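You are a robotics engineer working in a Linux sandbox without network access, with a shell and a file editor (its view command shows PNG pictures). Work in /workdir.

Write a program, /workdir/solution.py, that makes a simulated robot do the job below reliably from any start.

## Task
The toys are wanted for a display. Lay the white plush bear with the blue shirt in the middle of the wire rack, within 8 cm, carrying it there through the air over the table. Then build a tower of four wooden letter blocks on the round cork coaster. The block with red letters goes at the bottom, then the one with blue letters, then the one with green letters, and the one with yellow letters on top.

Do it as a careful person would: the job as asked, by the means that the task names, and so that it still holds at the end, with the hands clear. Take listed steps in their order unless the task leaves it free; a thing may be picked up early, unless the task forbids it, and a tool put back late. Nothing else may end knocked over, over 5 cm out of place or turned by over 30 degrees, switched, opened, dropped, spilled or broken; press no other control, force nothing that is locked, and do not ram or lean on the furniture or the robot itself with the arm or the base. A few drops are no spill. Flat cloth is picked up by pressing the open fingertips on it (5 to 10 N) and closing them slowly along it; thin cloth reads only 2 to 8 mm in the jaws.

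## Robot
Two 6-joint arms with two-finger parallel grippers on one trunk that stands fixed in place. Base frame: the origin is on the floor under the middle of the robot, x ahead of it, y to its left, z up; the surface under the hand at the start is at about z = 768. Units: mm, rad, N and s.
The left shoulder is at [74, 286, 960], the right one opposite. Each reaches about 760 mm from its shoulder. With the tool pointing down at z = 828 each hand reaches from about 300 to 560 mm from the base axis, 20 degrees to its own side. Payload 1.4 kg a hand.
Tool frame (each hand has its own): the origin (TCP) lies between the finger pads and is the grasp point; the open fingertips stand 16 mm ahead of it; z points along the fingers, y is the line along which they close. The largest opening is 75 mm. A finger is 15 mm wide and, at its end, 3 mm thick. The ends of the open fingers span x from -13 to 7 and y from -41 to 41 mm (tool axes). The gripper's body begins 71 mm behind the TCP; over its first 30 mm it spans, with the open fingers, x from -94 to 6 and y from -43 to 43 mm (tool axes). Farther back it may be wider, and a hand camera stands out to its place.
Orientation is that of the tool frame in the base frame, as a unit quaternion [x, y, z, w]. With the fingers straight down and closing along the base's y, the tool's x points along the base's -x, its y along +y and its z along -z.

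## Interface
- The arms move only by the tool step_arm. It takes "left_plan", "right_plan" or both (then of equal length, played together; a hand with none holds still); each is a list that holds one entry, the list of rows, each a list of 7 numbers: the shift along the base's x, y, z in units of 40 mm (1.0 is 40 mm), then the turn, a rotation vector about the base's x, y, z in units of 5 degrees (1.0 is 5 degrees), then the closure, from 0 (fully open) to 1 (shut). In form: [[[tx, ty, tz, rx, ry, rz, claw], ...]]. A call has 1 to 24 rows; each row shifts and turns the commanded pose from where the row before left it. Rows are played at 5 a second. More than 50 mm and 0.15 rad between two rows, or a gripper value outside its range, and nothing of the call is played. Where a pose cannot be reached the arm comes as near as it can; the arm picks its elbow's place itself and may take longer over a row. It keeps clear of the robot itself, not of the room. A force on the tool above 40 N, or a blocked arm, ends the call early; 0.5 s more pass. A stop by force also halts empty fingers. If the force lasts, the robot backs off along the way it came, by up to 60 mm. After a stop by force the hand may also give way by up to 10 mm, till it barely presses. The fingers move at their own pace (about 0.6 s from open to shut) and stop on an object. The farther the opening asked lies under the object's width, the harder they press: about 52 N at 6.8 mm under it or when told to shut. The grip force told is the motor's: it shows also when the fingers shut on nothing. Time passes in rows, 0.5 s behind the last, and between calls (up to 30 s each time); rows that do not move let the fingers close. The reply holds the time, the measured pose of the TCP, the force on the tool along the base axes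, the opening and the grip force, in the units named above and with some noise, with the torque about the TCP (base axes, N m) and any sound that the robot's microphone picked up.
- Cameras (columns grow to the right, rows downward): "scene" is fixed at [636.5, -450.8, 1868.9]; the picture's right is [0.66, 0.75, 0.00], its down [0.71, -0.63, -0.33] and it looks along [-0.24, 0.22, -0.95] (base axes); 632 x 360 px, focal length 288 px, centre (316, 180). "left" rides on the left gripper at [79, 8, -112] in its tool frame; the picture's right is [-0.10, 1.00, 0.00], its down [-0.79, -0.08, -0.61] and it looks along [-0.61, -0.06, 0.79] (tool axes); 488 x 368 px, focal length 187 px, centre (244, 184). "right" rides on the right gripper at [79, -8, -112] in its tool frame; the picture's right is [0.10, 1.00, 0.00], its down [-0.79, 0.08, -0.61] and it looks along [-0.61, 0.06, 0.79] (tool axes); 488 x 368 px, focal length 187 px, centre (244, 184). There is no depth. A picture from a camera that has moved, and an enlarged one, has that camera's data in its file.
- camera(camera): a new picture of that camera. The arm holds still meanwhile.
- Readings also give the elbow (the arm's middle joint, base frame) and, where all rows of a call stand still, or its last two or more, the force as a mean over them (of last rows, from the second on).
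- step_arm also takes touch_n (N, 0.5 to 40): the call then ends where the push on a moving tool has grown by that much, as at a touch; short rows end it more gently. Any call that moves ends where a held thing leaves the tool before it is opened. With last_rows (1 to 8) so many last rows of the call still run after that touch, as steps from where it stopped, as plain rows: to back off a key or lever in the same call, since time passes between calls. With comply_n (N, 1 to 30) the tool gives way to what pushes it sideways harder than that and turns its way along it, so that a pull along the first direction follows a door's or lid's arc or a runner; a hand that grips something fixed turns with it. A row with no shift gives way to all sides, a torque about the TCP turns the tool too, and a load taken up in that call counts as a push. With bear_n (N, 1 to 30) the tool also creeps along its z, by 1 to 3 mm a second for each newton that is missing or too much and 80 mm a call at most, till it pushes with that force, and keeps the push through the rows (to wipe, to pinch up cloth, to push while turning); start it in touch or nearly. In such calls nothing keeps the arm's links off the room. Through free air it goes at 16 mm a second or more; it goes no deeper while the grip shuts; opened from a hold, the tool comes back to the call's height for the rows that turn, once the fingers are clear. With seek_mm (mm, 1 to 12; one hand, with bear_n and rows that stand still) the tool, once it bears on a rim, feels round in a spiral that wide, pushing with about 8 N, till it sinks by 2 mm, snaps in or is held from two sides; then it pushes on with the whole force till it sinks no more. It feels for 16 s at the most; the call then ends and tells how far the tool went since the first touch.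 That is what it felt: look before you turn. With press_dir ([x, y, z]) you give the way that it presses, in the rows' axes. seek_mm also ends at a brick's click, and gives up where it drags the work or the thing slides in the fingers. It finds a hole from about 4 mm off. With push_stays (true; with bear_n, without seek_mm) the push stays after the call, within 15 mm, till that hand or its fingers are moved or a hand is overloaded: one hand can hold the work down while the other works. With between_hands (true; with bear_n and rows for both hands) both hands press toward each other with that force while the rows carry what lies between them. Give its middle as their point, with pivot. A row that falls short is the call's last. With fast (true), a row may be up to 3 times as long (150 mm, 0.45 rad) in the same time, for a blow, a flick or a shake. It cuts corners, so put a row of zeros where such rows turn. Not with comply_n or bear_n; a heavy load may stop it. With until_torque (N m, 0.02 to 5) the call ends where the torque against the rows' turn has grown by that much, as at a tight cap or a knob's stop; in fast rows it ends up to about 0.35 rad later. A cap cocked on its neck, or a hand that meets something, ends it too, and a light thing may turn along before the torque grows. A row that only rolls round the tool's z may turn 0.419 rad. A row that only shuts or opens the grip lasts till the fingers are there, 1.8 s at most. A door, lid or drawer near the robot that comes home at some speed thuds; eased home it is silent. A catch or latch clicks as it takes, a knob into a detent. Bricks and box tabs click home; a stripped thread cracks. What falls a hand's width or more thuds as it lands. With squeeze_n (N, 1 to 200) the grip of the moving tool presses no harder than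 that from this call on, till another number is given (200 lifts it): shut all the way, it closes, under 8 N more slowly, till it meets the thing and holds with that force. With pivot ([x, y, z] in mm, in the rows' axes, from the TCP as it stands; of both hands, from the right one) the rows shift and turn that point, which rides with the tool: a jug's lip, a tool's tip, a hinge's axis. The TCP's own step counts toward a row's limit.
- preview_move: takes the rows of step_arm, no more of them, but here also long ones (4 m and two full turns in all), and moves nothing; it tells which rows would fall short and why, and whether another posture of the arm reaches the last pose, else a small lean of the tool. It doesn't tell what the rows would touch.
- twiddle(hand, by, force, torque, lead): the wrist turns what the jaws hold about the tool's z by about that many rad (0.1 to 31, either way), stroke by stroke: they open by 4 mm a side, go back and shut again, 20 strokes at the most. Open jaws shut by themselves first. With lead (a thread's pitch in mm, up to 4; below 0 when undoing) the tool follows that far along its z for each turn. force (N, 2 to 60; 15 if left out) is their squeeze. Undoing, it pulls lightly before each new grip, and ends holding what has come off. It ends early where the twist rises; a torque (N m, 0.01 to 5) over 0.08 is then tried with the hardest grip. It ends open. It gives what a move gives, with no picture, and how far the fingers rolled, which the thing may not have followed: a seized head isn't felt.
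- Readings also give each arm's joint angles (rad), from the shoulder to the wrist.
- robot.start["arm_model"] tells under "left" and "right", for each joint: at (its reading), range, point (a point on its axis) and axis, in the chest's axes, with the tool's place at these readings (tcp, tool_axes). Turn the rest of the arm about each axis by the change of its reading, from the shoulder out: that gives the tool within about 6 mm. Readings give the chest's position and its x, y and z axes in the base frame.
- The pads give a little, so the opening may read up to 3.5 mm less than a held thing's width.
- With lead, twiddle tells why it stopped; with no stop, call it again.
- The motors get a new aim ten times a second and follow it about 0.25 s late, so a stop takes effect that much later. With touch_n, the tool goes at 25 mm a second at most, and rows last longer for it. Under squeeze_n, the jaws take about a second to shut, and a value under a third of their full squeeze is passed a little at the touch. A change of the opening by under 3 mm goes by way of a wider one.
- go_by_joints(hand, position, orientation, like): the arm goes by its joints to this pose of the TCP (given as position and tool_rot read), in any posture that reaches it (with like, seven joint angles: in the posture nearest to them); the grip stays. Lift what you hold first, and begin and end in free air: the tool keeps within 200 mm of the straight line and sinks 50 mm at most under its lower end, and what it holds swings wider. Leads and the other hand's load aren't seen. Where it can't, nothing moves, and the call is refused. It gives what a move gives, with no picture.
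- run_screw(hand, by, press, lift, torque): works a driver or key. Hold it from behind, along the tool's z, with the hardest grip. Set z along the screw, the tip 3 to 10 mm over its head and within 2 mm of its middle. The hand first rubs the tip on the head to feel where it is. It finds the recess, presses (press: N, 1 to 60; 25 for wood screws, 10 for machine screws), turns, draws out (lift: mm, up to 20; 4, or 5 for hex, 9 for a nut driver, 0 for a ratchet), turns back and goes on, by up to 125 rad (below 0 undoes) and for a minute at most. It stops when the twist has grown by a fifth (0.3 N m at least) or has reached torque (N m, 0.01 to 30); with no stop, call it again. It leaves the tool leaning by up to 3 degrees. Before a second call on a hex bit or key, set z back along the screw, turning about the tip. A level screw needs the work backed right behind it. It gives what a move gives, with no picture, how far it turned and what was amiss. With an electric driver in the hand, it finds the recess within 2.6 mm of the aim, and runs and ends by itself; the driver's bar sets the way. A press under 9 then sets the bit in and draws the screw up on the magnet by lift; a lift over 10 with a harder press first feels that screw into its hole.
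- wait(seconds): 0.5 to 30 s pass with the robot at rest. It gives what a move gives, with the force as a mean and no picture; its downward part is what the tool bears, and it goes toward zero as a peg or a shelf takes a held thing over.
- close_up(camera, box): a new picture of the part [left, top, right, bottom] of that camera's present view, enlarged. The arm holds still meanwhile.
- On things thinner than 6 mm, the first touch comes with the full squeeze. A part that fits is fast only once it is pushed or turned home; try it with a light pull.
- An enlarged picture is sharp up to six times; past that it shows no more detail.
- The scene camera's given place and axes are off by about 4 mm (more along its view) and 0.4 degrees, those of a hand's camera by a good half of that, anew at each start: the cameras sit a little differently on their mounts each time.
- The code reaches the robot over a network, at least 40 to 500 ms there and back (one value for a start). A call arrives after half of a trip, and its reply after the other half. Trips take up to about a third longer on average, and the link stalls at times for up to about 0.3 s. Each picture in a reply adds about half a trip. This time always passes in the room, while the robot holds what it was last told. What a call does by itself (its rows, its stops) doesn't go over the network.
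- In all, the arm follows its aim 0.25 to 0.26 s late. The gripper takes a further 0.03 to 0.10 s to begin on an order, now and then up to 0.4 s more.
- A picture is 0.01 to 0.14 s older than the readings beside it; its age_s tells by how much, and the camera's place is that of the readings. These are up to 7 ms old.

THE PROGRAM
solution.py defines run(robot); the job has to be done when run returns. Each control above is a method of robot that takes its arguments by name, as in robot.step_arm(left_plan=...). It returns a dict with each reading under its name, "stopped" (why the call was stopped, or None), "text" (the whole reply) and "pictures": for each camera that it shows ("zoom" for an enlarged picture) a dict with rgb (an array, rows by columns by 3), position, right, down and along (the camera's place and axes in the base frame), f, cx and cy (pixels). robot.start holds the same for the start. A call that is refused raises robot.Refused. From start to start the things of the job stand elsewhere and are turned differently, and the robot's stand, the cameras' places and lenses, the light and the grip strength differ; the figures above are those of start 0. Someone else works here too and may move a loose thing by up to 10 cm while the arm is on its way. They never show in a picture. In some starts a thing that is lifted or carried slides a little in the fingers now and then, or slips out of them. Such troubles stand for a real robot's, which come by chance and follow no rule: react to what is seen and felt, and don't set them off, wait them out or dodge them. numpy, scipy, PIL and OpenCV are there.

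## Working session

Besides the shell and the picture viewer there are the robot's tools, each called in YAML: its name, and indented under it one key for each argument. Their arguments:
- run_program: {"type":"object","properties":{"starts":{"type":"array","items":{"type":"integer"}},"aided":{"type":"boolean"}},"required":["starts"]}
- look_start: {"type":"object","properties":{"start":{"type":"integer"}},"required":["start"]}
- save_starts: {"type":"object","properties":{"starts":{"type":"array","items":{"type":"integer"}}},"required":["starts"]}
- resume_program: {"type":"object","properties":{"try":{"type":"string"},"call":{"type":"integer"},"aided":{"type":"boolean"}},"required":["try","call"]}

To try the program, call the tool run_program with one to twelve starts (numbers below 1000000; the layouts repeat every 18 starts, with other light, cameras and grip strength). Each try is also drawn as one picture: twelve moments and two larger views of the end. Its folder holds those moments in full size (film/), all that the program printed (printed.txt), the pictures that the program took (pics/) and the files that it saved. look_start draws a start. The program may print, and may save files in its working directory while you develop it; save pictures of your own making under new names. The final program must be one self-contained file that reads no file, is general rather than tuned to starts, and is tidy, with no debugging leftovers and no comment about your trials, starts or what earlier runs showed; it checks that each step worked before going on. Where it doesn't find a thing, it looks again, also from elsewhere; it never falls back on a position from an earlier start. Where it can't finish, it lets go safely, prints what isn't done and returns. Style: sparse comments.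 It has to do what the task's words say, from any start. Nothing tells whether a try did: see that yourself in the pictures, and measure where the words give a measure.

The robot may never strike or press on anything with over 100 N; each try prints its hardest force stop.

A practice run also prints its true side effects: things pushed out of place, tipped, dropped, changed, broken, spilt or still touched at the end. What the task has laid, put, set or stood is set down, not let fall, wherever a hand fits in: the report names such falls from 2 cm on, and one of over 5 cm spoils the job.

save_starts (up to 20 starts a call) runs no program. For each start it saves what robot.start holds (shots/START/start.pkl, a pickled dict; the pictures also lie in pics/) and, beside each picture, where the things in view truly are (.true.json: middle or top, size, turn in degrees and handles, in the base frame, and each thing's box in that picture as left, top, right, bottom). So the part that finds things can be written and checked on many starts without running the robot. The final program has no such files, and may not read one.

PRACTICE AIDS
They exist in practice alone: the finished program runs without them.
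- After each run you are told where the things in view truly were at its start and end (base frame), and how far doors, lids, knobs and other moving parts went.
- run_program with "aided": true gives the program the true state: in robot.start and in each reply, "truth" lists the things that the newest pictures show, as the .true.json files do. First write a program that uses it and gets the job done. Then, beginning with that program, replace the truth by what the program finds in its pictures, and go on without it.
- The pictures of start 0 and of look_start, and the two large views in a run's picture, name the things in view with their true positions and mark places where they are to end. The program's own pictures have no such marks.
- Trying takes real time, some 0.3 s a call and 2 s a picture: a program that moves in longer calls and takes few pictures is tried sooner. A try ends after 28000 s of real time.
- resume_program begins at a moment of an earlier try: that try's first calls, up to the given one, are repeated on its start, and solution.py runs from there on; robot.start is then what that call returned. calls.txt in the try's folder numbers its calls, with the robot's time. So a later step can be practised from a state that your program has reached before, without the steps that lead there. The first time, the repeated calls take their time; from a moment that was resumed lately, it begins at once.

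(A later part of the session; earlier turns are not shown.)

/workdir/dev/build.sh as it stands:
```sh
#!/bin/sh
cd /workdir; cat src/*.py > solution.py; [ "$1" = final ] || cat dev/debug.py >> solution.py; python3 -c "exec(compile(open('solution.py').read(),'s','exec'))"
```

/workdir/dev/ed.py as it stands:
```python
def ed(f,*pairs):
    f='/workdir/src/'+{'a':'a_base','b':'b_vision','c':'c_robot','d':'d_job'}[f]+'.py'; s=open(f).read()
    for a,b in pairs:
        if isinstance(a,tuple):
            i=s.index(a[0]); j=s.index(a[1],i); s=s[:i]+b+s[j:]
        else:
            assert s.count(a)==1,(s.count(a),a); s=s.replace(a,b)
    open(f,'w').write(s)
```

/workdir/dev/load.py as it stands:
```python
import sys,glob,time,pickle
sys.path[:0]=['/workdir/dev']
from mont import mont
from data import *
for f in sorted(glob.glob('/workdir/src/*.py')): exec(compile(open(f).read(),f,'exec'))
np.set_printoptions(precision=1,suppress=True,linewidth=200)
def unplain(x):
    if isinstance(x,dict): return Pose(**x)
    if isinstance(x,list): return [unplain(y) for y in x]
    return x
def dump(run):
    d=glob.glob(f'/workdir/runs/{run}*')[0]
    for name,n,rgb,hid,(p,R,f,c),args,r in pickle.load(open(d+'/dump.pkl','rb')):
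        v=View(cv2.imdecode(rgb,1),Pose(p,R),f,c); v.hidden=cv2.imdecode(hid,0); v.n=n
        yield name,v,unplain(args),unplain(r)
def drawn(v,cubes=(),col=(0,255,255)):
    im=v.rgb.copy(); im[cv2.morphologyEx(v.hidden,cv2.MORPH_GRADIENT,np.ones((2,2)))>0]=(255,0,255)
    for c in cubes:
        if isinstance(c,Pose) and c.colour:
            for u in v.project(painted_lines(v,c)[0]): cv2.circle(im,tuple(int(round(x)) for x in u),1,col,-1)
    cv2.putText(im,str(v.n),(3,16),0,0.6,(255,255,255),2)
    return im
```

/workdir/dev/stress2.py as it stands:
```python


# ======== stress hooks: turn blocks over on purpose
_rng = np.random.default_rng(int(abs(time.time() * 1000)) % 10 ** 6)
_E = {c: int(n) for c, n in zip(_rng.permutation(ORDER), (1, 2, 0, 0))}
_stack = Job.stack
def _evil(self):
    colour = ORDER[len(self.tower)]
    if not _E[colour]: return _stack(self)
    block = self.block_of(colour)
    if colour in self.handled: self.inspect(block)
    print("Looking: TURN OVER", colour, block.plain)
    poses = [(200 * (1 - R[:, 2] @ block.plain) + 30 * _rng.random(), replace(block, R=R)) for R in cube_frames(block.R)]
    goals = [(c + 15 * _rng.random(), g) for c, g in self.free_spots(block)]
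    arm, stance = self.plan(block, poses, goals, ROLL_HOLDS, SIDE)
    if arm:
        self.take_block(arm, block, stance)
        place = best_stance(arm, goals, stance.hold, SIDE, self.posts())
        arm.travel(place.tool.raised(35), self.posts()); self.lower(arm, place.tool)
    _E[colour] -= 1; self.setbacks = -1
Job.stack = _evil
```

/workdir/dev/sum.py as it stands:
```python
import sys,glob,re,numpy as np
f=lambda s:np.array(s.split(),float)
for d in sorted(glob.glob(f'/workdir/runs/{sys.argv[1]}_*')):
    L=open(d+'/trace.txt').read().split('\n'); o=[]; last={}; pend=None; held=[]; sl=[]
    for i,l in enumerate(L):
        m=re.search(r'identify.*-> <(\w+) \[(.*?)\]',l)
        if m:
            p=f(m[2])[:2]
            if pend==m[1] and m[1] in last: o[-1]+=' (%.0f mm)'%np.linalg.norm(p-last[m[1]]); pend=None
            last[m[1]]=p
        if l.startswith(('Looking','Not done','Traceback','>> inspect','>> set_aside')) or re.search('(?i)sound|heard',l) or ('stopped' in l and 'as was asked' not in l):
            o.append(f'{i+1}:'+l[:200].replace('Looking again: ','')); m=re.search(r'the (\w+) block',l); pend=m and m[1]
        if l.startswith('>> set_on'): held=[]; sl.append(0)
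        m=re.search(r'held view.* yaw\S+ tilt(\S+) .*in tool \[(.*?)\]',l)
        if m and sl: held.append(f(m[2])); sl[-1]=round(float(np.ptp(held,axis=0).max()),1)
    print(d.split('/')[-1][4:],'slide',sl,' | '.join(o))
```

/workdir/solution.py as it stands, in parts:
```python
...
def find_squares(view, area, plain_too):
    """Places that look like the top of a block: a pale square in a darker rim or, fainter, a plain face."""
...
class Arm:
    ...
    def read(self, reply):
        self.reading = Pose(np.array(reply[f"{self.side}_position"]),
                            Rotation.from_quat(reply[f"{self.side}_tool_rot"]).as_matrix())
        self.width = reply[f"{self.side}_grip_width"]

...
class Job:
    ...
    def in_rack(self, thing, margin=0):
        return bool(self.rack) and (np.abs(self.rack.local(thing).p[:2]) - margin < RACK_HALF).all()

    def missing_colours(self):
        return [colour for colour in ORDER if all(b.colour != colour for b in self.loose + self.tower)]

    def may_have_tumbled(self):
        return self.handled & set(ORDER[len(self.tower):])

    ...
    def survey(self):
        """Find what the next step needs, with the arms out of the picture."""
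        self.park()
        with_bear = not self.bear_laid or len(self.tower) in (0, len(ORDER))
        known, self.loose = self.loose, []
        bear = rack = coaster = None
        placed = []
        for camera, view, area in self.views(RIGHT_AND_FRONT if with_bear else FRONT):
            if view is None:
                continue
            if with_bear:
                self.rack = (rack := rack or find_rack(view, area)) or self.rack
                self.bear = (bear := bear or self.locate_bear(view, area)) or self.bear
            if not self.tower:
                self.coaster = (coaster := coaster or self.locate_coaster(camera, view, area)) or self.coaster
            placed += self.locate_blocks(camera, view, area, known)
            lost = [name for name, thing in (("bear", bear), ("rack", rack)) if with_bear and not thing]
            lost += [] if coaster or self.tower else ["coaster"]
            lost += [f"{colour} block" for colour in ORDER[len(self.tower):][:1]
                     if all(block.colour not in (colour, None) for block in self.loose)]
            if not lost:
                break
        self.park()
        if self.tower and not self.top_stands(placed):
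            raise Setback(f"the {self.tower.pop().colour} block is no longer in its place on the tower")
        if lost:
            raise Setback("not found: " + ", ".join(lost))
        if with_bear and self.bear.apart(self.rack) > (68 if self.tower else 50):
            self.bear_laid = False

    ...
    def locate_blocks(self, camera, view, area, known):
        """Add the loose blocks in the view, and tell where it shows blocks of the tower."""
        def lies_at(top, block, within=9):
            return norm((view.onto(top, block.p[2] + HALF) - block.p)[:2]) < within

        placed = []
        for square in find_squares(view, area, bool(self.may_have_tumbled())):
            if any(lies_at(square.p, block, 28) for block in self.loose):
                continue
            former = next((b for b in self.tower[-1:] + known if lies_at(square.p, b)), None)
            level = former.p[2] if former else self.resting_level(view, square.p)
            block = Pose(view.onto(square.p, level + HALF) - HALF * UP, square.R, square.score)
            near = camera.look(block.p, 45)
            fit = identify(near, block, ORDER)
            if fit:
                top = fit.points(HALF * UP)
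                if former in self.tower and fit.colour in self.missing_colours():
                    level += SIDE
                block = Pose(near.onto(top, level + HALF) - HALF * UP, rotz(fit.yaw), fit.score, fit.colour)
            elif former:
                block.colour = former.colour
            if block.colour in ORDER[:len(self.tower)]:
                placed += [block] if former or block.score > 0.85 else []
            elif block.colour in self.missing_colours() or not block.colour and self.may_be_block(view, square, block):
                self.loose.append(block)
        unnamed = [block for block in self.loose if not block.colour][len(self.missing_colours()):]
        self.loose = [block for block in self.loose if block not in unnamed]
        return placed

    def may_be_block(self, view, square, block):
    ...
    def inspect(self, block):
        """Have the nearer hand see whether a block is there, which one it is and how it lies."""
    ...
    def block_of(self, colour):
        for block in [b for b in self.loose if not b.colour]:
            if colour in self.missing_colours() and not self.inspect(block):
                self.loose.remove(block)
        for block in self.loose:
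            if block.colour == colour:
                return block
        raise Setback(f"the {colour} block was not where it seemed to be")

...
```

```bash
cd /workdir && python3 dev/sum.py 020 | cut -c1-1500; grep -n ">> inspect" runs/020_*/trace.txt | cut -c1-160
```

```text
start131 slide [0.3, 0.1, 0.3, 0.4] 52:Looking: TURN OVER red [-0. -0. -1.] | 67:the right arm fell short. | 80:Looking: TURN OVER red [-0. -0. -1.] | 113:>> inspect <red [420.7 114.8 785. ] yaw1 tilt0.0 s0.69> | 145:>> set_aside <red plain[ 0. -1.  0.] [420.7 114.8 785. ] yaw1 tilt0.0 s0.69> | 179:>> inspect <red [371.5 119.5 785. ] yaw46 tilt0.0 s1.00> | 199:the red block has moved. (52 mm) | 212:>> inspect <red [410.1  84.5 786. ] yaw46 tilt0.0 s1.00> | 324:Looking: TURN OVER green [-0. -0. -1.] | 354:>> inspect <green [318.2 117.8 785. ] yaw53 tilt0.0 s0.50> | 377:Looking: TURN OVER green [-0.6 -0.8 -0. ] | 406:>> inspect <green [321.8 121.1 785. ] yaw45 tilt0.0 s0.50> | 429:>> set_aside <green plain[-0.7 -0.7 -0. ] [321.8 121.1 785. ] yaw45 tilt0.0 s0.50> | 459:>> inspect <green [324.  120.9 785. ] yaw1 tilt0.0 s0.98>
start132 slide [0.2, 0.1, 0.3, 0.1] 154:Looking: TURN OVER green [-0. -0. -1.] | 161:a place is out of the left arm's reach. | 168:Looking: TURN OVER green [-0. -0. -1.] | 198:>> inspect <green [ 362.8 -114.6  785. ] yaw46 tilt0.0 s0.50> | 221:Looking: TURN OVER green [-0.7  0.7 -0. ] | 253:>> inspect <green [ 370.  -122.2  785. ] yaw45 tilt0.0 s0.50> | 276:>> set_aside <green plain[-0.7  0.7 -0. ] [ 370.  -122.2  785. ] yaw45 tilt0.0 s0.50> | 308:>> inspect <green [ 429.6 -120.7  785. ] yaw47 tilt0.0 s0.75> | 362:Looking: TURN OVER yellow [-0. -0. -1.] | 392:>> inspect <yellow [366.1  67.2 785. ] yaw46 tilt0.0 s0.53> | 415:>> set_aside <yellow plain[-0.7 -0.7 -0. ] [366.1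  67.2 785. ] yaw46 tilt0.0 s0.53> | 445:>> inspect <yellow [439.   69.2 785. ] yaw49 tilt0.0 s0.75>
start133 slide [0.3, 0.2, 0.3, 0.1] 50:Looking: TURN OVER red [-0. -0. -1.] | 87:>> inspect <red [318.7 122.9 785. ] yaw49 tilt0.0 s1.00> | 110:>> set_aside <red plain[0.7 0.8 0. ] [318.7 122.9 785. ] yaw49 tilt0.0 s1.00> | 142:>> inspect <red [322.3 119.3 785. ] yaw43 tilt0.0 s1.00> | 214:Looking: TURN OVER blue [-0. -0. -1.] | 245:>> inspect <blue [ 422.6 -117.8  785. ] yaw0 tilt0.0 s1.00> | 268:Looking: TURN OVER blue [-0.  1. -0.] | 301:>> inspect < [374.  -67.5 791. ] yaw35 tilt0.0 s0.34> | 330:the blue block was not where it seemed to be. | 339:>> inspect < [386.2 -90.  785. ] yaw0 tilt0.0 s0.23> | 368:the blue block was not where it seemed to be. | 381:>> inspect < [676.2 677.5 785. ] yaw45 tilt0.0 s0.33> | 410:the blue block was not where it seemed to be. | 426:>> inspect < [602.1 667.  785. ] yaw55 tilt0.0 s0.45> | 455:the blue block was not where it seemed to be. (260 mm) | 504:>> inspect <blue [329.2 120.4 785. ] yaw48 tilt0.0 s0.67> | 518:>> set_aside <blue plain[ 0. -0.  1.] [329.2 120.4 785. ] yaw48 tilt0.0 s0.67> | 549:>> inspect <blue [322.2 124.9 785. ] yaw47 tilt0.0 s1.00> | 572:>> set_aside <blue plain[0.7 0.7 0. ] [322.2 124.9 785. ] yaw47 tilt0.0 s1.00> | 601:>> inspect <blue [323.4 122.3 785. ] yaw43 tilt0.0 s1.00>
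start134 slide [0.2, 0.2, 3.0, 0.4] 160:Looking: TURN OVER green [-0. -0. -1.] | 194:>> inspect <green [316.3 118.9 785. ] yaw46 tilt0.0 s1.00> | 217:>> set_aside <green plain[-0.7 -0.7  0. ] [316.3 118.9 785. ] yaw46 tilt0.0 s1.00> | 247:>> inspect <green [376.5  58.4 785. ] yaw46 tilt0.0 s0.90> | 303:Looking: TURN OVER yellow [-0. -0. -1.] | 333:>> inspect <yellow [314.  118.3 785. ] yaw46 tilt0.0 s1.00> | 356:Looking: TURN OVER yellow [-0.7 -0.7 -0. ] | 386:>> inspect < [415.  -62.5 785. ] yaw0 tilt0.0 s0.42> | 400:>> inspect <yellow plain[0. 0. 1.] [415.  -62.5 785. ] yaw0 tilt0.0 s0.42> | 414:>> set_aside <yellow plain[-0.  0.  1.] [415.  -62.5 785. ] yaw0 tilt0.0 s0.42> | 447:>> inspect < [313.7 115.  785. ] yaw50 tilt0.0 s0.43> | 470:>> inspect <yellow plain[0.6 0.8 0. ] [313.7 115.  785. ] yaw50 tilt0.0 s0.43> | 493:>> set_aside <yellow plain[ 0.6  0.8 -0. ] [313.7 115.  785. ] yaw50 tilt0.0 s0.43> | 527:>> inspect <yellow [409.  -50.9 785. ] yaw89 tilt0.0 s1.00>
start135 slide [] 53:Looking: TURN OVER red [-0. -0. -1.] | 86:>> inspect <red [320.3 118.  785. ] yaw1 tilt0.0 s1.00> | 100:Looking: TURN OVER red [ 0. -1.  0.] | 144:>> inspect < [598.1 661.9 785. ] yaw35 tilt0.0 s0.56> | 173:the red block was not where it seemed to be. | 193:>> inspect < [601.9 639.4 785. ] yaw35 tilt0.0 s0.35> | 222:the red block was not where it seemed to be. | 256:>> inspect < [430.8  -1.1 785. ] yaw55 tilt0.0 s0.27> | 285:the red block was not where it seemed to be. | 303:>> inspect < [580.6 649.4 785. ] yaw50 tilt0.0 s0.32> | 331:the red block was not where it seemed to be. | 369:not found: red block. | 407:>> inspect < [407.9  88.6 785. ] yaw45 tilt0.0 s0.22> | 436:the red block was not where it seemed to be. | 473:not found: red block. | 474:Not done: stack the red block, stack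 the blue block, stack the green block, stack the yellow block.
start136 slide [0.3, 0.1] 53:Looking: TURN OVER red [-0. -0. -1.] | 88:>> inspect <red [413.1 125.9 785. ] yaw3 tilt0.0 s0.50> | 116:a block was not where it seemed to be. | 128:>> inspect <red [323.8 148.  785. ] yaw5 tilt0.0 s0.50> | 142:>> set_aside <red plain[ 0.1 -1.  -0.1] [323.8 148.  785. ] yaw5 tilt0.0 s0.50> | 180:>> inspect <red [411.2 124.2 785. ] yaw4 tilt0.0 s1.00> | 284:Looking: TURN OVER green [-0. -0. -1.] | 315:>> inspect <green [ 431.4 -120.   785. ] yaw0 tilt0.0 s0.75> | 338:Looking: TURN OVER green [-0.  1. -0.] | 374:>> inspect < [313.7  68.8 785. ] yaw50 tilt0.0 s0.38> | 388:>> inspect <green plain[-0. -0.  1.] [313.7  68.8 785. ] yaw50 tilt0.0 s0.38> | 402:>> set_aside <green plain[0. 0. 1.] [313.7  68.8 785. ] yaw50 tilt0.0 s0.38> | 411:a place is out of the left arm's reach. | 423:>> inspect <green [313.7  68.8 785. ] yaw50 tilt0.0 s0.38> | 437:>> set_aside <green plain[ 0.  -0.1  1. ] [313.7  68.8 785. ] yaw50 tilt0.0 s0.38> | 446:a place is out of the left arm's reach. | 458:>> inspect <green [313.7  68.8 785. ] yaw50 tilt0.0 s0.38> | 472:>> set_aside <green plain[ 0.  -0.1  1. ] [313.7  68.8 785. ] yaw50 tilt0.0 s0.38> | 481:a place is out of the left arm's reach. | 493:>> inspect <green [313.7  68.8 785. ] yaw50 tilt0.0 s0.38> | 507:>> set_aside <green plain[ 0.  -0.1  1. ] [313.7  68.8 785. ] yaw50 tilt0.0 s0.38> | 516:a place is out of the left arm's reach. | 528:>> inspect <green [313.7  68.8 785. ] yaw50 tilt0.0 s0.39> | 542:>> set_aside <gre
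runs/020_start131/trace.txt:113:>> inspect <red [420.7 114.8 785. ] yaw1 tilt0.0 s0.69>
runs/020_start131/trace.txt:179:>> inspect <red [371.5 119.5 785. ] yaw46 tilt0.0 s1.00>
runs/020_start131/trace.txt:212:>> inspect <red [410.1  84.5 786. ] yaw46 tilt0.0 s1.00>
runs/020_start131/trace.txt:354:>> inspect <green [318.2 117.8 785. ] yaw53 tilt0.0 s0.50>
runs/020_start131/trace.txt:406:>> inspect <green [321.8 121.1 785. ] yaw45 tilt0.0 s0.50>
runs/020_start131/trace.txt:459:>> inspect <green [324.  120.9 785. ] yaw1 tilt0.0 s0.98>
runs/020_start132/trace.txt:198:>> inspect <green [ 362.8 -114.6  785. ] yaw46 tilt0.0 s0.50>
runs/020_start132/trace.txt:253:>> inspect <green [ 370.  -122.2  785. ] yaw45 tilt0.0 s0.50>
runs/020_start132/trace.txt:308:>> inspect <green [ 429.6 -120.7  785. ] yaw47 tilt0.0 s0.75>
runs/020_start132/trace.txt:392:>> inspect <yellow [366.1  67.2 785. ] yaw46 tilt0.0 s0.53>
runs/020_start132/trace.txt:445:>> inspect <yellow [439.   69.2 785. ] yaw49 tilt0.0 s0.75>
runs/020_start133/trace.txt:87:>> inspect <red [318.7 122.9 785. ] yaw49 tilt0.0 s1.00>
runs/020_start133/trace.txt:142:>> inspect <red [322.3 119.3 785. ] yaw43 tilt0.0 s1.00>
runs/020_start133/trace.txt:245:>> inspect <blue [ 422.6 -117.8  785. ] yaw0 tilt0.0 s1.00>
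runs/020_start133/trace.txt:301:>> inspect < [374.  -67.5 791. ] yaw35 tilt0.0 s0.34>
runs/020_start133/trace.txt:339:>> inspect < [386.2 -90.  785. ] yaw0 tilt0.0 s0.23>
runs/020_start133/trace.txt:381:>> inspect < [676.2 677.5 785. ] yaw45 tilt0.0 s0.33>
runs/020_start133/trace.txt:426:>> inspect < [602.1 667.  785. ] yaw55 tilt0.0 s0.45>
runs/020_start133/trace.txt:504:>> inspect <blue [329.2 120.4 785. ] yaw48 tilt0.0 s0.67>
runs/020_start133/trace.txt:549:>> inspect <blue [322.2 124.9 785. ] yaw47 tilt0.0 s1.00>
runs/020_start133/trace.txt:601:>> inspect <blue [323.4 122.3 785. ] yaw43 tilt0.0 s1.00>
runs/020_start134/trace.txt:194:>> inspect <green [316.3 118.9 785. ] yaw46 tilt0.0 s1.00>
runs/020_start134/trace.txt:247:>> inspect <green [376.5  58.4 785. ] yaw46 tilt0.0 s0.90>
runs/020_start134/trace.txt:333:>> inspect <yellow [314.  118.3 785. ] yaw46 tilt0.0 s1.00>
runs/020_start134/trace.txt:386:>> inspect < [415.  -62.5 785. ] yaw0 tilt0.0 s0.42>
runs/020_start134/trace.txt:400:>> inspect <yellow plain[0. 0. 1.] [415.  -62.5 785. ] yaw0 tilt0.0 s0.42>
runs/020_start134/trace.txt:447:>> inspect < [313.7 115.  785. ] yaw50 tilt0.0 s0.43>
runs/020_start134/trace.txt:470:>> inspect <yellow plain[0.6 0.8 0. ] [313.7 115.  785. ] yaw50 tilt0.0 s0.43>
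runs/020_start134/trace.txt:527:>> inspect <yellow [409.  -50.9 785. ] yaw89 tilt0.0 s1.00>
runs/020_start135/trace.txt:86:>> inspect <red [320.3 118.  785. ] yaw1 tilt0.0 s1.00>
runs/020_start135/trace.txt:144:>> inspect < [598.1 661.9 785. ] yaw35 tilt0.0 s0.56>
runs/020_start135/trace.txt:193:>> inspect < [601.9 639.4 785. ] yaw35 tilt0.0 s0.35>
runs/020_start135/trace.txt:256:>> inspect < [430.8  -1.1 785. ] yaw55 tilt0.0 s0.27>
runs/020_start135/trace.txt:303:>> inspect < [580.6 649.4 785. ] yaw50 tilt0.0 s0.32>
runs/020_start135/trace.txt:407:>> inspect < [407.9  88.6 785. ] yaw45 tilt0.0 s0.22>
runs/020_start136/trace.txt:88:>> inspect <red [413.1 125.9 785. ] yaw3 tilt0.0 s0.50>
runs/020_start136/trace.txt:128:>> inspect <red [323.8 148.  785. ] yaw5 tilt0.0 s0.50>
runs/020_start136/trace.txt:180:>> inspect <red [411.2 124.2 785. ] yaw4 tilt0.0 s1.00>
runs/020_start136/trace.txt:315:>> inspect <green [ 431.4 -120.   785. ] yaw0 tilt0.0 s0.75>
runs/020_start136/trace.txt:374:>> inspect < [313.7  68.8 785. ] yaw50 tilt0.0 s0.38>
runs/020_start136/trace.txt:388:>> inspect <green plain[-0. -0.  1.] [313.7  68.8 785. ] yaw50 tilt0.0 s0.38>
runs/020_start136/trace.txt:423:>> inspect <green [313.7  68.8 785. ] yaw50 tilt0.0 s0.38>
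runs/020_start136/trace.txt:458:>> inspect <green [313.7  68.8 785. ] yaw50 tilt0.0 s0.38>
runs/020_start136/trace.txt:493:>> inspect <green [313.7  68.8 785. ] yaw50 tilt0.0 s0.38>
runs/020_start136/trace.txt:528:>> inspect <green [313.7  68.8 785. ] yaw50 tilt0.0 s0.39>
runs/020_start136/trace.txt:563:>> inspect <green [313.7  68.8 785. ] yaw50 tilt0.0 s0.39>
runs/020_start136/trace.txt:598:>> inspect <green [313.7  68.8 785. ] yaw50 tilt0.0 s0.39>
```

```bash
cd /workdir && time python3 dev/t12.py
```

```text
0 bear right 6 c10/11 off0 3.7s | l 14 c6 w75 p0 t0 | r 14 c0 w75 p0 t0 | l 29 c0 w75 p0 t-0 | l 21 c0 w75 p2 t0 | 11.0
1 bear right 23 c9/13 off0 6.8s | l 21 c1 w75 p0 t0 | r 29 c1 w75 p0 t0 | l 29 c0 w75 p0 t-0 | l 36 c12 w75 p0 t0 | 17.0
2 bear right 14 c9/11 off0 3.5s | l 14 c0 w75 p0 t0 | r 14 c1 w75 p0 t0 | l 14 c1 w75 p2 t-0 | l 29 c3 w75 p0 t0 | 10.4
3 bear right 23 c10/9 off0 4.3s | r 7 c0 w75 p0 t0 | r 14 c1 w75 p0 t0 | r 21 c1 w75 p0 t0 | r 29 c2 w75 p0 t0 | 15.5
4 bear right 14 c10/10 off0 3.5s | l 14 c3 w75 p1 t0 | r 21 c1 w75 p0 t0 | l 21 c0 w75 p0 t-0 | r 29 c1 w75 p0 t0 | 10.2
5 bear right 6 c9/9 off0 6.1s | l 0 c29 w52 p5 t0 | r 14 c2 w75 p0 t0 | l 14 c1 w75 p0 t-0 | l 14 c0 w75 p0 t0 | 11.0
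6 bear right 14 c9/12 off0 3.4s | l 14 c5 w75 p0 t0 | r 21 c3 w75 p0 t0 | l 14 c0 w75 p0 t-0 | l 29 c0 w75 p0 t0 | 10.0
7 bear right 14 c9/9 off0 3.4s | l 21 c0 w75 p0 t0 | r 29 c0 w75 p0 t0 | l 29 c1 w75 p0 t-0 | l 36 c0 w75 p0 t0 | 12.2
8 bear right 23 c9/8 off0 3.9s | l 14 c11 w75 p0 t0 | r 29 c12 w52 p3 t0 | l 14 c1 w75 p0 t-0 | l 29 c2 w75 p0 t0 | 10.5
27 bear right 6 c10/11 off0 2.4s | l 14 c0 w75 p0 t0 | r 14 c0 w75 p0 t0 | l 21 c1 w75 p0 t-0 | l 21 c2 w75 p0 t0 | 9.2
28 bear right 23 c10/9 off0 4.2s | r 14 c13 w75 p4 t0 | r 14 c1 w75 p0 t0 | l 21 c1 w75 p0 t-0 | r 21 c1 w75 p0 t0 | 10.2
29 bear right 6 c10/8 off0 2.5s | l 29 c2 w75 p0 t0 | r 14 c0 w75 p0 t0 | l 36 c0 w75 p0 t-0 | l 36 c1 w75 p0 t0 | 12.8
30 bear right 23 c10/11 off0 5.1s | l 36 c0 w75 p0 t0 | r 14 c0 w75 p0 t0 | r 21 c1 w75 p0 t0 | r 14 c8 w62 p0 t0 | 16.6
31 bear right 14 c10/9 off0 3.6s | r 7 c2 w75 p0 t0 | r 14 c0 w75 p0 t0 | r 21 c0 w75 p0 t0 | r 0 c4 w75 p0 t0 | 11.1
32 bear right 6 c9/9 off0 5.0s | l 7 c3 w75 p0 t-0 | r 14 c1 w75 p0 t0 | l 14 c0 w75 p0 t-0 | l 14 c0 w75 p0 t0 | 10.5
33 bear right 14 c9/11 off0 3.3s | l 14 c1 w75 p0 t0 | r 29 c0 w75 p0 t0 | l 21 c1 w75 p0 t-0 | l 21 c0 w75 p1 t0 | 9.4
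34 bear right 14 c9/12 off0 3.3s | l 14 c6 w62 p0 t0 | r 14 c0 w75 p0 t0 | l 21 c0 w75 p0 t-0 | l 29 c0 w75 p0 t0 | 8.7
35 bear right 6 c9/9 off0 5.3s | l 0 c19 w75 p4 t-0 | r 14 c1 w75 p6 t0 | l 14 c4 w75 p1 t0 | l 0 c5 w75 p1 t0 | 9.0
real	3m26.693s
user	3m26.507s
sys	0m0.244s
```

```bash
cd /workdir && python3 - <<'E'
exec(open('/workdir/dev/ed.py').read())
ed('d',('''        placed = []
        squares = find_squares(view, area, bool(self.may_have_tumbled()))
        for square in [square for square in squares if not self.in_rack(square)][:6]:
''','''        placed, tumbled = [], bool(self.may_have_tumbled())
        for square in [square for square in find_squares(view, area, tumbled) if not self.in_rack(square)][:7]:
'''),
('''        unnamed = [block for block in self.loose if not block.colour][len(self.missing_colours()):]
        self.loose = [block for block in self.loose if block not in unnamed]
''','''        unnamed = [block for block in self.loose if not block.colour]
        for block in unnamed[len(self.missing_colours()) * (3 if tumbled else 1):]:
            self.loose.remove(block)
'''),
('''            if colour in self.missing_colours() and not self.inspect(block):
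                self.loose.remove(block)
''','''            missing = self.missing_colours()
            if not missing or colour in missing and not self.inspect(block):
                self.loose.remove(block)
'''))
E
dev/build.sh && cat dev/stress2.py >> solution.py
```

```text
(no output)
```

run_program:
  starts: [137,138,139,153,154,142]

```text
start 137: the program ran to its end; ended at 890 s after 496 calls; force stops 0; side effects: block blue tipped; picture: runs/021_start137/film.png
truly, at the start (base frame, mm): plush toy middle [337.0, -253.0, 797.0]; wire rack top [373.0, -536.0, 778.0], turned 174.0 degrees; letter block middle [366.0, 129.0, 785.0], turned 99.0 degrees; coaster top [324.0, -110.0, 774.0], turned 8.0 degrees; letter block middle [448.0, -188.0, 785.0], turned 95.0 degrees; letter block middle [419.0, 49.0, 785.0], turned -127.0 degrees; letter block middle [494.0, 2.0, 785.0], turned 78.0 degrees; coaster middle [324.0, -110.0, 771.0], turned 8.0 degrees; wire rack middle [373.0, -536.0, 823.0], turned 173.0 degrees
truly, at the end (base frame, mm): plush toy middle [375.0, -521.0, 805.0]; letter block middle [325.0, -114.0, 791.0], turned 122.0 degrees; coaster top [324.0, -110.0, 774.0], turned 8.0 degrees; letter block middle [325.0, 123.0, 785.0], turned 93.0 degrees; letter block middle [419.0, 49.0, 785.0], turned -127.0 degrees; letter block middle [494.0, 2.0, 785.0], turned 78.0 degrees; wire rack middle [373.0, -536.0, 823.0], turned 173.0 degrees
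truly, parts that move: latch of network plug A turns from 0 (shut) to 4 (open) degrees: -0 at the start, -0 to -0 on the way, -0 at the end
Looking: TURN OVER blue [-0. -0. -1.]
Looking: TURN OVER blue [ 0.7 -0.7  0. ]
Looking again: the blue block was not where it seemed to be.
Looking again: not found: blue block.
Looking again: not found: blue block.
Looking again: not found: blue block.
Looking again: not found: blue block.
Looking again: the blue block was not where it seemed to be.
Looking again: not found: blue block.
Not done: stack the blue block, stack the green block, stack the yellow block.
real 1202 s, cpu 293 s, 352 pictures

start 138: the program ran to its end; ended at 641 s after 355 calls; force stops 0; side effects: none; picture: runs/021_start138/film.png
truly, at the start (base frame, mm): plush toy middle [337.0, -303.0, 797.0]; wire rack top [398.0, -647.0, 778.0], turned -17.0 degrees; letter block middle [296.0, 132.0, 785.0], turned -58.0 degrees; coaster top [305.0, -155.0, 774.0], turned 78.0 degrees; letter block middle [422.0, -134.0, 785.0], turned -146.0 degrees; letter block middle [422.0, 0.0, 785.0], turned -37.0 degrees; letter block middle [347.0, -52.0, 785.0], turned 80.0 degrees; coaster middle [305.0, -155.0, 771.0], turned 78.0 degrees; wire rack middle [398.0, -647.0, 823.0], turned -18.0 degrees
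truly, at the end (base frame, mm): plush toy middle [408.0, -635.0, 805.0]; wire rack top [398.0, -647.0, 778.0], turned -17.0 degrees; letter block middle [306.0, -157.0, 791.0], turned -63.0 degrees; coaster top [305.0, -155.0, 774.0], turned 78.0 degrees; letter block middle [306.0, -157.0, 825.0], turned -153.0 degrees; letter block middle [307.0, -156.0, 859.0], turned -62.0 degrees; letter block middle [309.0, -156.0, 893.0], turned -152.0 degrees; wire rack middle [398.0, -647.0, 823.0], turned -18.0 degrees
truly, parts that move: latch of network plug A turns from 0 (shut) to 4 (open) degrees: -0 at the start, -0 to -0 on the way, -0 at the end
Looking: TURN OVER green [-0. -0. -1.]
Looking: TURN OVER yellow [-0. -0. -1.]
Looking: TURN OVER yellow [0.7 0.7 0. ]
Done: the bear lies in the rack and the tower stands on the coaster.
real 914 s, cpu 181 s, 173 pictures

start 139: the program ran to its end; ended at 920 s after 410 calls; force stops 0; side effects: block green tipped; picture: runs/021_start139/film.png
truly, at the start (base frame, mm): plush toy middle [287.0, -303.0, 797.0]; wire rack top [312.0, -651.0, 778.0], turned 88.0 degrees; letter block middle [249.0, 54.0, 785.0], turned 94.0 degrees; coaster top [277.0, -125.0, 774.0], turned -78.0 degrees; letter block middle [389.0, -263.0, 785.0], turned -67.0 degrees; letter block middle [436.0, -32.0, 785.0], turned 33.0 degrees; letter block middle [371.0, -120.0, 785.0], turned -178.0 degrees; coaster middle [277.0, -125.0, 771.0], turned -78.0 degrees; wire rack middle [312.0, -651.0, 823.0], turned 87.0 degrees
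truly, at the end (base frame, mm): plush toy middle [306.0, -637.0, 806.0]; letter block middle [278.0, -124.0, 791.0], turned 118.0 degrees; coaster top [277.0, -125.0, 774.0], turned -78.0 degrees; letter block middle [279.0, -122.0, 825.0], turned -62.0 degrees; letter block middle [324.0, -1.0, 785.0], turned -90.0 degrees; letter block middle [371.0, -120.0, 785.0], turned -178.0 degrees; wire rack middle [312.0, -651.0, 823.0], turned 87.0 degrees
truly, parts that move: latch of network plug A turns from 0 (shut) to 4 (open) degrees: -0 at the start, -0 to -0 on the way, -0 at the end
Looking: TURN OVER green [-0. -0. -1.]
Looking: TURN OVER green [-0.7 -0.7  0.1]
Not done: stack the green block, stack the yellow block.
real 1145 s, cpu 210 s, 201 pictures

start 153: the program ran to its end; ended at 809 s after 391 calls; force stops 0; side effects: none; picture: runs/021_start153/film.png
truly, at the start (base frame, mm): plush toy middle [337.0, -253.0, 797.0]; wire rack top [398.0, -540.0, 778.0], turned 80.0 degrees; letter block middle [373.0, 196.0, 785.0], turned -17.0 degrees; coaster top [314.0, -16.0, 774.0], turned 103.0 degrees; letter block middle [424.0, -142.0, 785.0], turned 39.0 degrees; letter block middle [434.0, 116.0, 785.0], turned 35.0 degrees; letter block middle [454.0, 38.0, 785.0], turned 81.0 degrees; coaster middle [314.0, -16.0, 771.0], turned 103.0 degrees; wire rack middle [398.0, -540.0, 823.0], turned 79.0 degrees
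truly, at the end (base frame, mm): plush toy middle [392.0, -533.0, 807.0]; wire rack top [398.0, -540.0, 778.0], turned 80.0 degrees; letter block middle [315.0, -17.0, 791.0], turned -52.0 degrees; coaster top [314.0, -16.0, 774.0], turned 103.0 degrees; letter block middle [317.0, -16.0, 825.0], turned 128.0 degrees; letter block middle [318.0, -17.0, 859.0], turned 38.0 degrees; letter block middle [318.0, -17.0, 893.0], turned 38.0 degrees; wire rack middle [398.0, -540.0, 823.0], turned 79.0 degrees
truly, parts that move: latch of network plug A turns from 0 (shut) to 4 (open) degrees: -0 at the start, -0 to -0 on the way, -0 at the end
Looking: TURN OVER blue [-0. -0. -1.]
Looking: TURN OVER yellow [-0. -0. -1.]
Looking: TURN OVER yellow [-0.7 -0.7  0. ]
Done: the bear lies in the rack and the tower stands on the coaster.
real 1051 s, cpu 195 s, 190 pictures

start 154: the program ran to its end; ended at 994 s after 491 calls; force stops 0; side effects: block green tipped; picture: runs/021_start154/film.png
truly, at the start (base frame, mm): plush toy middle [287.0, -253.0, 797.0]; wire rack top [456.0, -557.0, 778.0], turned 113.0 degrees; letter block middle [292.0, 75.0, 785.0], turned 90.0 degrees; coaster top [249.0, -84.0, 774.0], turned -37.0 degrees; letter block middle [422.0, -188.0, 785.0], turned -25.0 degrees; letter block middle [348.0, 82.0, 785.0], turned -2.0 degrees; letter block middle [406.0, -11.0, 785.0], turned 81.0 degrees; coaster middle [249.0, -84.0, 771.0], turned -37.0 degrees; wire rack middle [456.0, -557.0, 823.0], turned 111.0 degrees
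truly, at the end (base frame, mm): plush toy middle [469.0, -547.0, 805.0]; letter block middle [251.0, -83.0, 791.0], turned 114.0 degrees; coaster top [249.0, -84.0, 774.0], turned -37.0 degrees; letter block middle [251.0, -83.0, 825.0], turned 25.0 degrees; letter block middle [338.0, 65.0, 785.0], turned -127.0 degrees; letter block middle [406.0, -11.0, 785.0], turned 81.0 degrees; wire rack middle [456.0, -557.0, 823.0], turned 111.0 degrees
truly, parts that move: latch of network plug A turns from 0 (shut) to 4 (open) degrees: -0 at the start, -0 to -0 on the way, -0 at the end
Looking: TURN OVER blue [-0. -0. -1.]
Looking: TURN OVER green [-0. -0. -1.]
Looking: TURN OVER green [0. 1. 0.]
Not done: stack the green block, stack the yellow block.
real 1222 s, cpu 220 s, 242 pictures

start 142: the program ran to its end; ended at 735 s after 410 calls; force stops 0; side effects: none; picture: runs/021_start142/film.png
truly, at the start (base frame, mm): plush toy middle [337.0, -203.0, 797.0]; wire rack top [450.0, -536.0, 778.0], turned 47.0 degrees; letter block middle [393.0, 44.0, 785.0], turned 32.0 degrees; coaster top [276.0, -63.0, 774.0], turned 94.0 degrees; letter block middle [447.0, -111.0, 785.0], turned -90.0 degrees; letter block middle [467.0, 200.0, 785.0], turned -174.0 degrees; letter block middle [463.0, 6.0, 785.0], turned -49.0 degrees; coaster middle [276.0, -63.0, 771.0], turned 94.0 degrees; wire rack middle [450.0, -536.0, 823.0], turned 46.0 degrees
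truly, at the end (base frame, mm): plush toy middle [449.0, -522.0, 803.0]; wire rack top [450.0, -536.0, 778.0], turned 47.0 degrees; letter block middle [282.0, -64.0, 791.0], turned 30.0 degrees; coaster top [276.0, -64.0, 774.0], turned 94.0 degrees; letter block middle [283.0, -64.0, 825.0], turned 30.0 degrees; letter block middle [284.0, -65.0, 859.0], turned 120.0 degrees; letter block middle [286.0, -65.0, 893.0], turned -60.0 degrees; wire rack middle [450.0, -536.0, 823.0], turned 46.0 degrees
truly, parts that move: latch of network plug A turns from 0 (shut) to 4 (open) degrees: -0 at the start, -0 to -0 on the way, -0 at the end
Looking: TURN OVER blue [-0. -0. -1.]
Looking: TURN OVER blue [ 0.1  1.  -0. ]
Looking: TURN OVER yellow [-0. -0. -1.]
Done: the bear lies in the rack and the tower stands on the coaster.
real 1027 s, cpu 189 s, 207 pictures
```

```bash
cd /workdir; python3 dev/sum.py 021 | cut -c1-2200
```

```text
start137 slide [0.2] 104:Looking: TURN OVER blue [-0. -0. -1.] | 134:>> inspect <blue [376.4  -6.  785. ] yaw48 tilt0.0 s0.88> | 157:Looking: TURN OVER blue [ 0.7 -0.7  0. ] | 210:>> inspect < [314.9 -87.3 791. ] yaw20 tilt0.0 s0.21> | 239:the blue block was not where it seemed to be. | 269:not found: blue block. | 302:not found: blue block. | 335:not found: blue block. | 368:not found: blue block. | 392:>> inspect < [465.8   6.2 785. ] yaw75 tilt0.0 s0.19> | 421:the blue block was not where it seemed to be. | 451:not found: blue block. | 452:Not done: stack the blue block, stack the green block, stack the yellow block.
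start138 slide [0.3, 0.1, 0.2, 0.4] 148:Looking: TURN OVER green [-0. -0. -1.] | 177:>> inspect <green [324.8  57.6 785. ] yaw46 tilt0.0 s1.00> | 200:>> set_aside <green plain[-0.7 -0.7 -0. ] [324.8  57.6 785. ] yaw46 tilt0.0 s1.00> | 229:>> inspect <green [358.9  60.5 785. ] yaw47 tilt0.0 s1.00> | 297:Looking: TURN OVER yellow [-0. -0. -1.] | 324:>> inspect <yellow [424.3  62.6 785. ] yaw46 tilt0.0 s1.00> | 347:Looking: TURN OVER yellow [0.7 0.7 0. ] | 382:>> inspect <yellow [369.1  62.  785. ] yaw46 tilt0.0 s1.00> | 405:>> set_aside <yellow plain[0.7 0.7 0. ] [369.1  62.  785. ] yaw46 tilt0.0 s1.00> | 437:>> inspect <yellow [424.8 -66.9 785. ] yaw44 tilt0.0 s0.81>
start139 slide [0.2, 0.1] 144:Looking: TURN OVER green [-0. -0. -1.] | 176:>> inspect <green [319.8 116.6 785. ] yaw48 tilt0.0 s1.00> | 199:Looking: TURN OVER green [-0.7 -0.7  0.1] | 232:>> inspect < [362.5   3.8 785. ] yaw35 tilt0.0 s0.29> | 246:>> inspect <green plain[-0.1  0.   1. ] [362.5   3.8 785. ] yaw35 tilt0.0 s0.29> | 260:>> set_aside <green plain[ 0. -0.  1.] [362.5   3.8 785. ] yaw35 tilt0.0 s0.29> | 293:>> inspect <green [320.4   0.6 785. ] yaw47 tilt0.0 s1.00> | 316:>> set_aside <green plain[ 0.7  0.7 -0. ] [320.4   0.6 785. ] yaw47 tilt0.0 s1.00> | 348:>> inspect <green [322.5  -2.2 785. ] yaw-0 tilt0.0 s1.00> | 362:>> set_aside <green plain[1. 0. 0.] [322.5  -2.2 785. ] yaw-0 tilt0.0 s1.00> | 394:>> inspect <green [320.1   1.4 785. ] yaw1 tilt0.0 s1.00> | 408:>> set_aside <green plain[1. 0. 0.] [320.1   1.4 785. ] yaw1 tilt0.0 s1.00> | 440:>> inspect <green [319.4  -1.9 785. ] yaw1 tilt0.0 s1.00> | 454:>> set_aside <green plain[1. 0. 0.] [319.4  -1.9 785. ] yaw1 tilt0.0 s1.00> | 486:>> inspect <green [320.8  -0.  785. ] yaw-0 tilt0.0 s1.00> | 500:>> set_aside <green plain[ 1. -0. -0.] [320.8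  -0.  785. ] yaw-0 tilt0.0 s1.00> | 532:>> inspect <green [321.3  -1.7 785. ] yaw0 tilt0.0 s1.00> | 546:>> set_aside <green plain[ 1.  0. -0.] [321.3  -1.7 785. ] yaw0 tilt0.0 s1.00> | 569:Not done: stack the green block, stack the yellow block.
start142 slide [0.2, 0.1, 0.3, 0.2] 101:Looking: TURN OVER blue [-0. -0. -1.] | 130:>> inspect <blue [ 419.5 -122.3  785. ] yaw85 tilt0.0 s1.00> | 144:Looking: TURN OVER blue [ 0.1  1.  -0. ] | 176:>> inspect < [318.8  58.8 785. ] yaw50 tilt0.0 s0.27> | 190:>> inspect <blue plain[ 0. -0.  1.] [318.8  58.8 785. ] yaw50 tilt0.0 s0.27> | 204:>> set_aside <blue plain[0. 0. 1.] [318.8  58.8 785. ] yaw50 tilt0.0 s0.27> | 234:>> inspect <blue [323.2  63.9 785. ] yaw46 tilt0.0 s1.00> | 257:>> set_aside <blue plain[0.7 0.7 0. ] [323.2  63.9 785. ] yaw46 tilt0.0 s1.00> | 287:>> inspect <blue [ 423.7 -121.2  785. ] yaw0 tilt0.0 s1.00> | 405:Looking: TURN OVER yellow [-0. -0. -1.] | 434:>> inspect <yellow [315.9  59.  785. ] yaw48 tilt0.0 s1.00> | 457:>> set_aside <yellow plain[-0.7 -0.7 -0. ] [315.9  59.  785. ] yaw48 tilt0.0 s1.00> | 486:>> inspect <yellow [419.2  -1.1 785. ] yaw49 tilt0.0 s1.00>
start153 slide [0.1, 0.1, 0.2, 0.2] 103:Looking: TURN OVER blue [-0. -0. -1.] | 133:>> inspect <blue [ 425.5 -116.3  785. ] yaw-1 tilt0.0 s1.00> | 156:>> set_aside <blue plain[0. 1. 0.] [ 425.5 -116.3  785. ] yaw-1 tilt0.0 s1.00> | 186:>> inspect <blue [ 421.4 -119.6  785. ] yaw-3 tilt0.0 s1.00> | 298:Looking: TURN OVER yellow [-0. -0. -1.] | 327:>> inspect <yellow [327.7 111.  785. ] yaw43 tilt0.0 s0.92> | 350:Looking: TURN OVER yellow [-0.7 -0.7  0. ] | 376:>> inspect < [317.5 110.  785. ] yaw45 tilt0.0 s0.40> | 390:>> inspect <yellow plain[-0. -0.  1.] [317.5 110.  785. ] yaw45 tilt0.0 s0.40> | 404:>> set_aside <yellow plain[-0.  0.  1.] [317.5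 110.  785. ] yaw45 tilt0.0 s0.40> | 433:>> inspect <yellow [327.7 114.1 785. ] yaw32 tilt0.0 s0.83> | 456:>> set_aside <yellow plain[ 0.8  0.5 -0. ] [327.7 114.1 785. ] yaw32 tilt0.0 s0.83> | 488:>> inspect <yellow [ 423.1 -118.2  785. ] yaw-1 tilt0.0 s1.00>
start154 slide [0.1, 0.1] 103:Looking: TURN OVER blue [-0. -0. -1.] | 135:>> inspect <blue [ 427.7 -121.6  785. ] yaw0 tilt0.0 s1.00> | 158:>> set_aside <blue plain[ 0.  1. -0.] [ 427.7 -121.6  785. ] yaw0 tilt0.0 s1.00> | 190:>> inspect <blue [ 429.3 -120.1  785. ] yaw91 tilt0.0 s1.00> | 241:Looking: TURN OVER green [-0. -0. -1.] | 271:>> inspect <green [ 374.6 -120.1  785. ] yaw-2 tilt0.0 s1.00> | 285:Looking: TURN OVER green [0. 1. 0.] | 317:>> inspect < [318.8 127.5 785. ] yaw45 tilt0.0 s0.33> | 331:>> inspect <green plain[ 0. -0.  1.] [318.8 127.5 785. ] yaw45 tilt0.0 s0.33> | 345:>> set_aside <green plain[-0. -0.  1.] [318.8 127.5 785. ] yaw45 tilt0.0 s0.33> | 379:>> inspect <green [312.3  58.  785. ] yaw48 tilt0.0 s1.00> | 402:>> set_aside <green plain[0.7 0.7 0.1] [312.3  58.  785. ] yaw48 tilt0.0 s1.00> | 432:>> inspect <green [321.4  56.  785. ] yaw0 tilt0.0 s1.00> | 446:>> set_aside <green plain[ 1. -0. -0.] [321.4  56.  785. ] yaw0 tilt0.0 s1.00> | 479:>> inspect <green [321.5  57.9 785. ] yaw0 tilt0.0 s1.00> | 493:>> set_aside <green plain[ 1. -0.  0.] [321.5  57.9 785. ] yaw0 tilt0.0 s1.00> | 523:>> inspect <green [317.7  58.4 785. ] yaw-0 tilt0.0 s1.00> | 537:>> set_aside <green plain[ 1.  -0.  -0.1] [317.7  58.4 785. ] yaw-0 tilt0.0 s1.00> | 567:>> inspect <green [318.4  59.1 785. ] yaw-0 tilt0.0 s1.00> | 581:>> set_aside <green plain[ 1. -0. -0.] [318.4  59.1 785. ] yaw-0 tilt0.0 s1.00> | 617:>> inspect <green [323.1  57.8 785. ] yaw0 tilt0.0 s1.00> | 631:>> set_aside <green plain[ 1. -0. -0.] [323.1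  57.8 785. ] yaw0 tilt0.0 s1.00> | 660:Not done: stack the green block, stack the yellow block.
```

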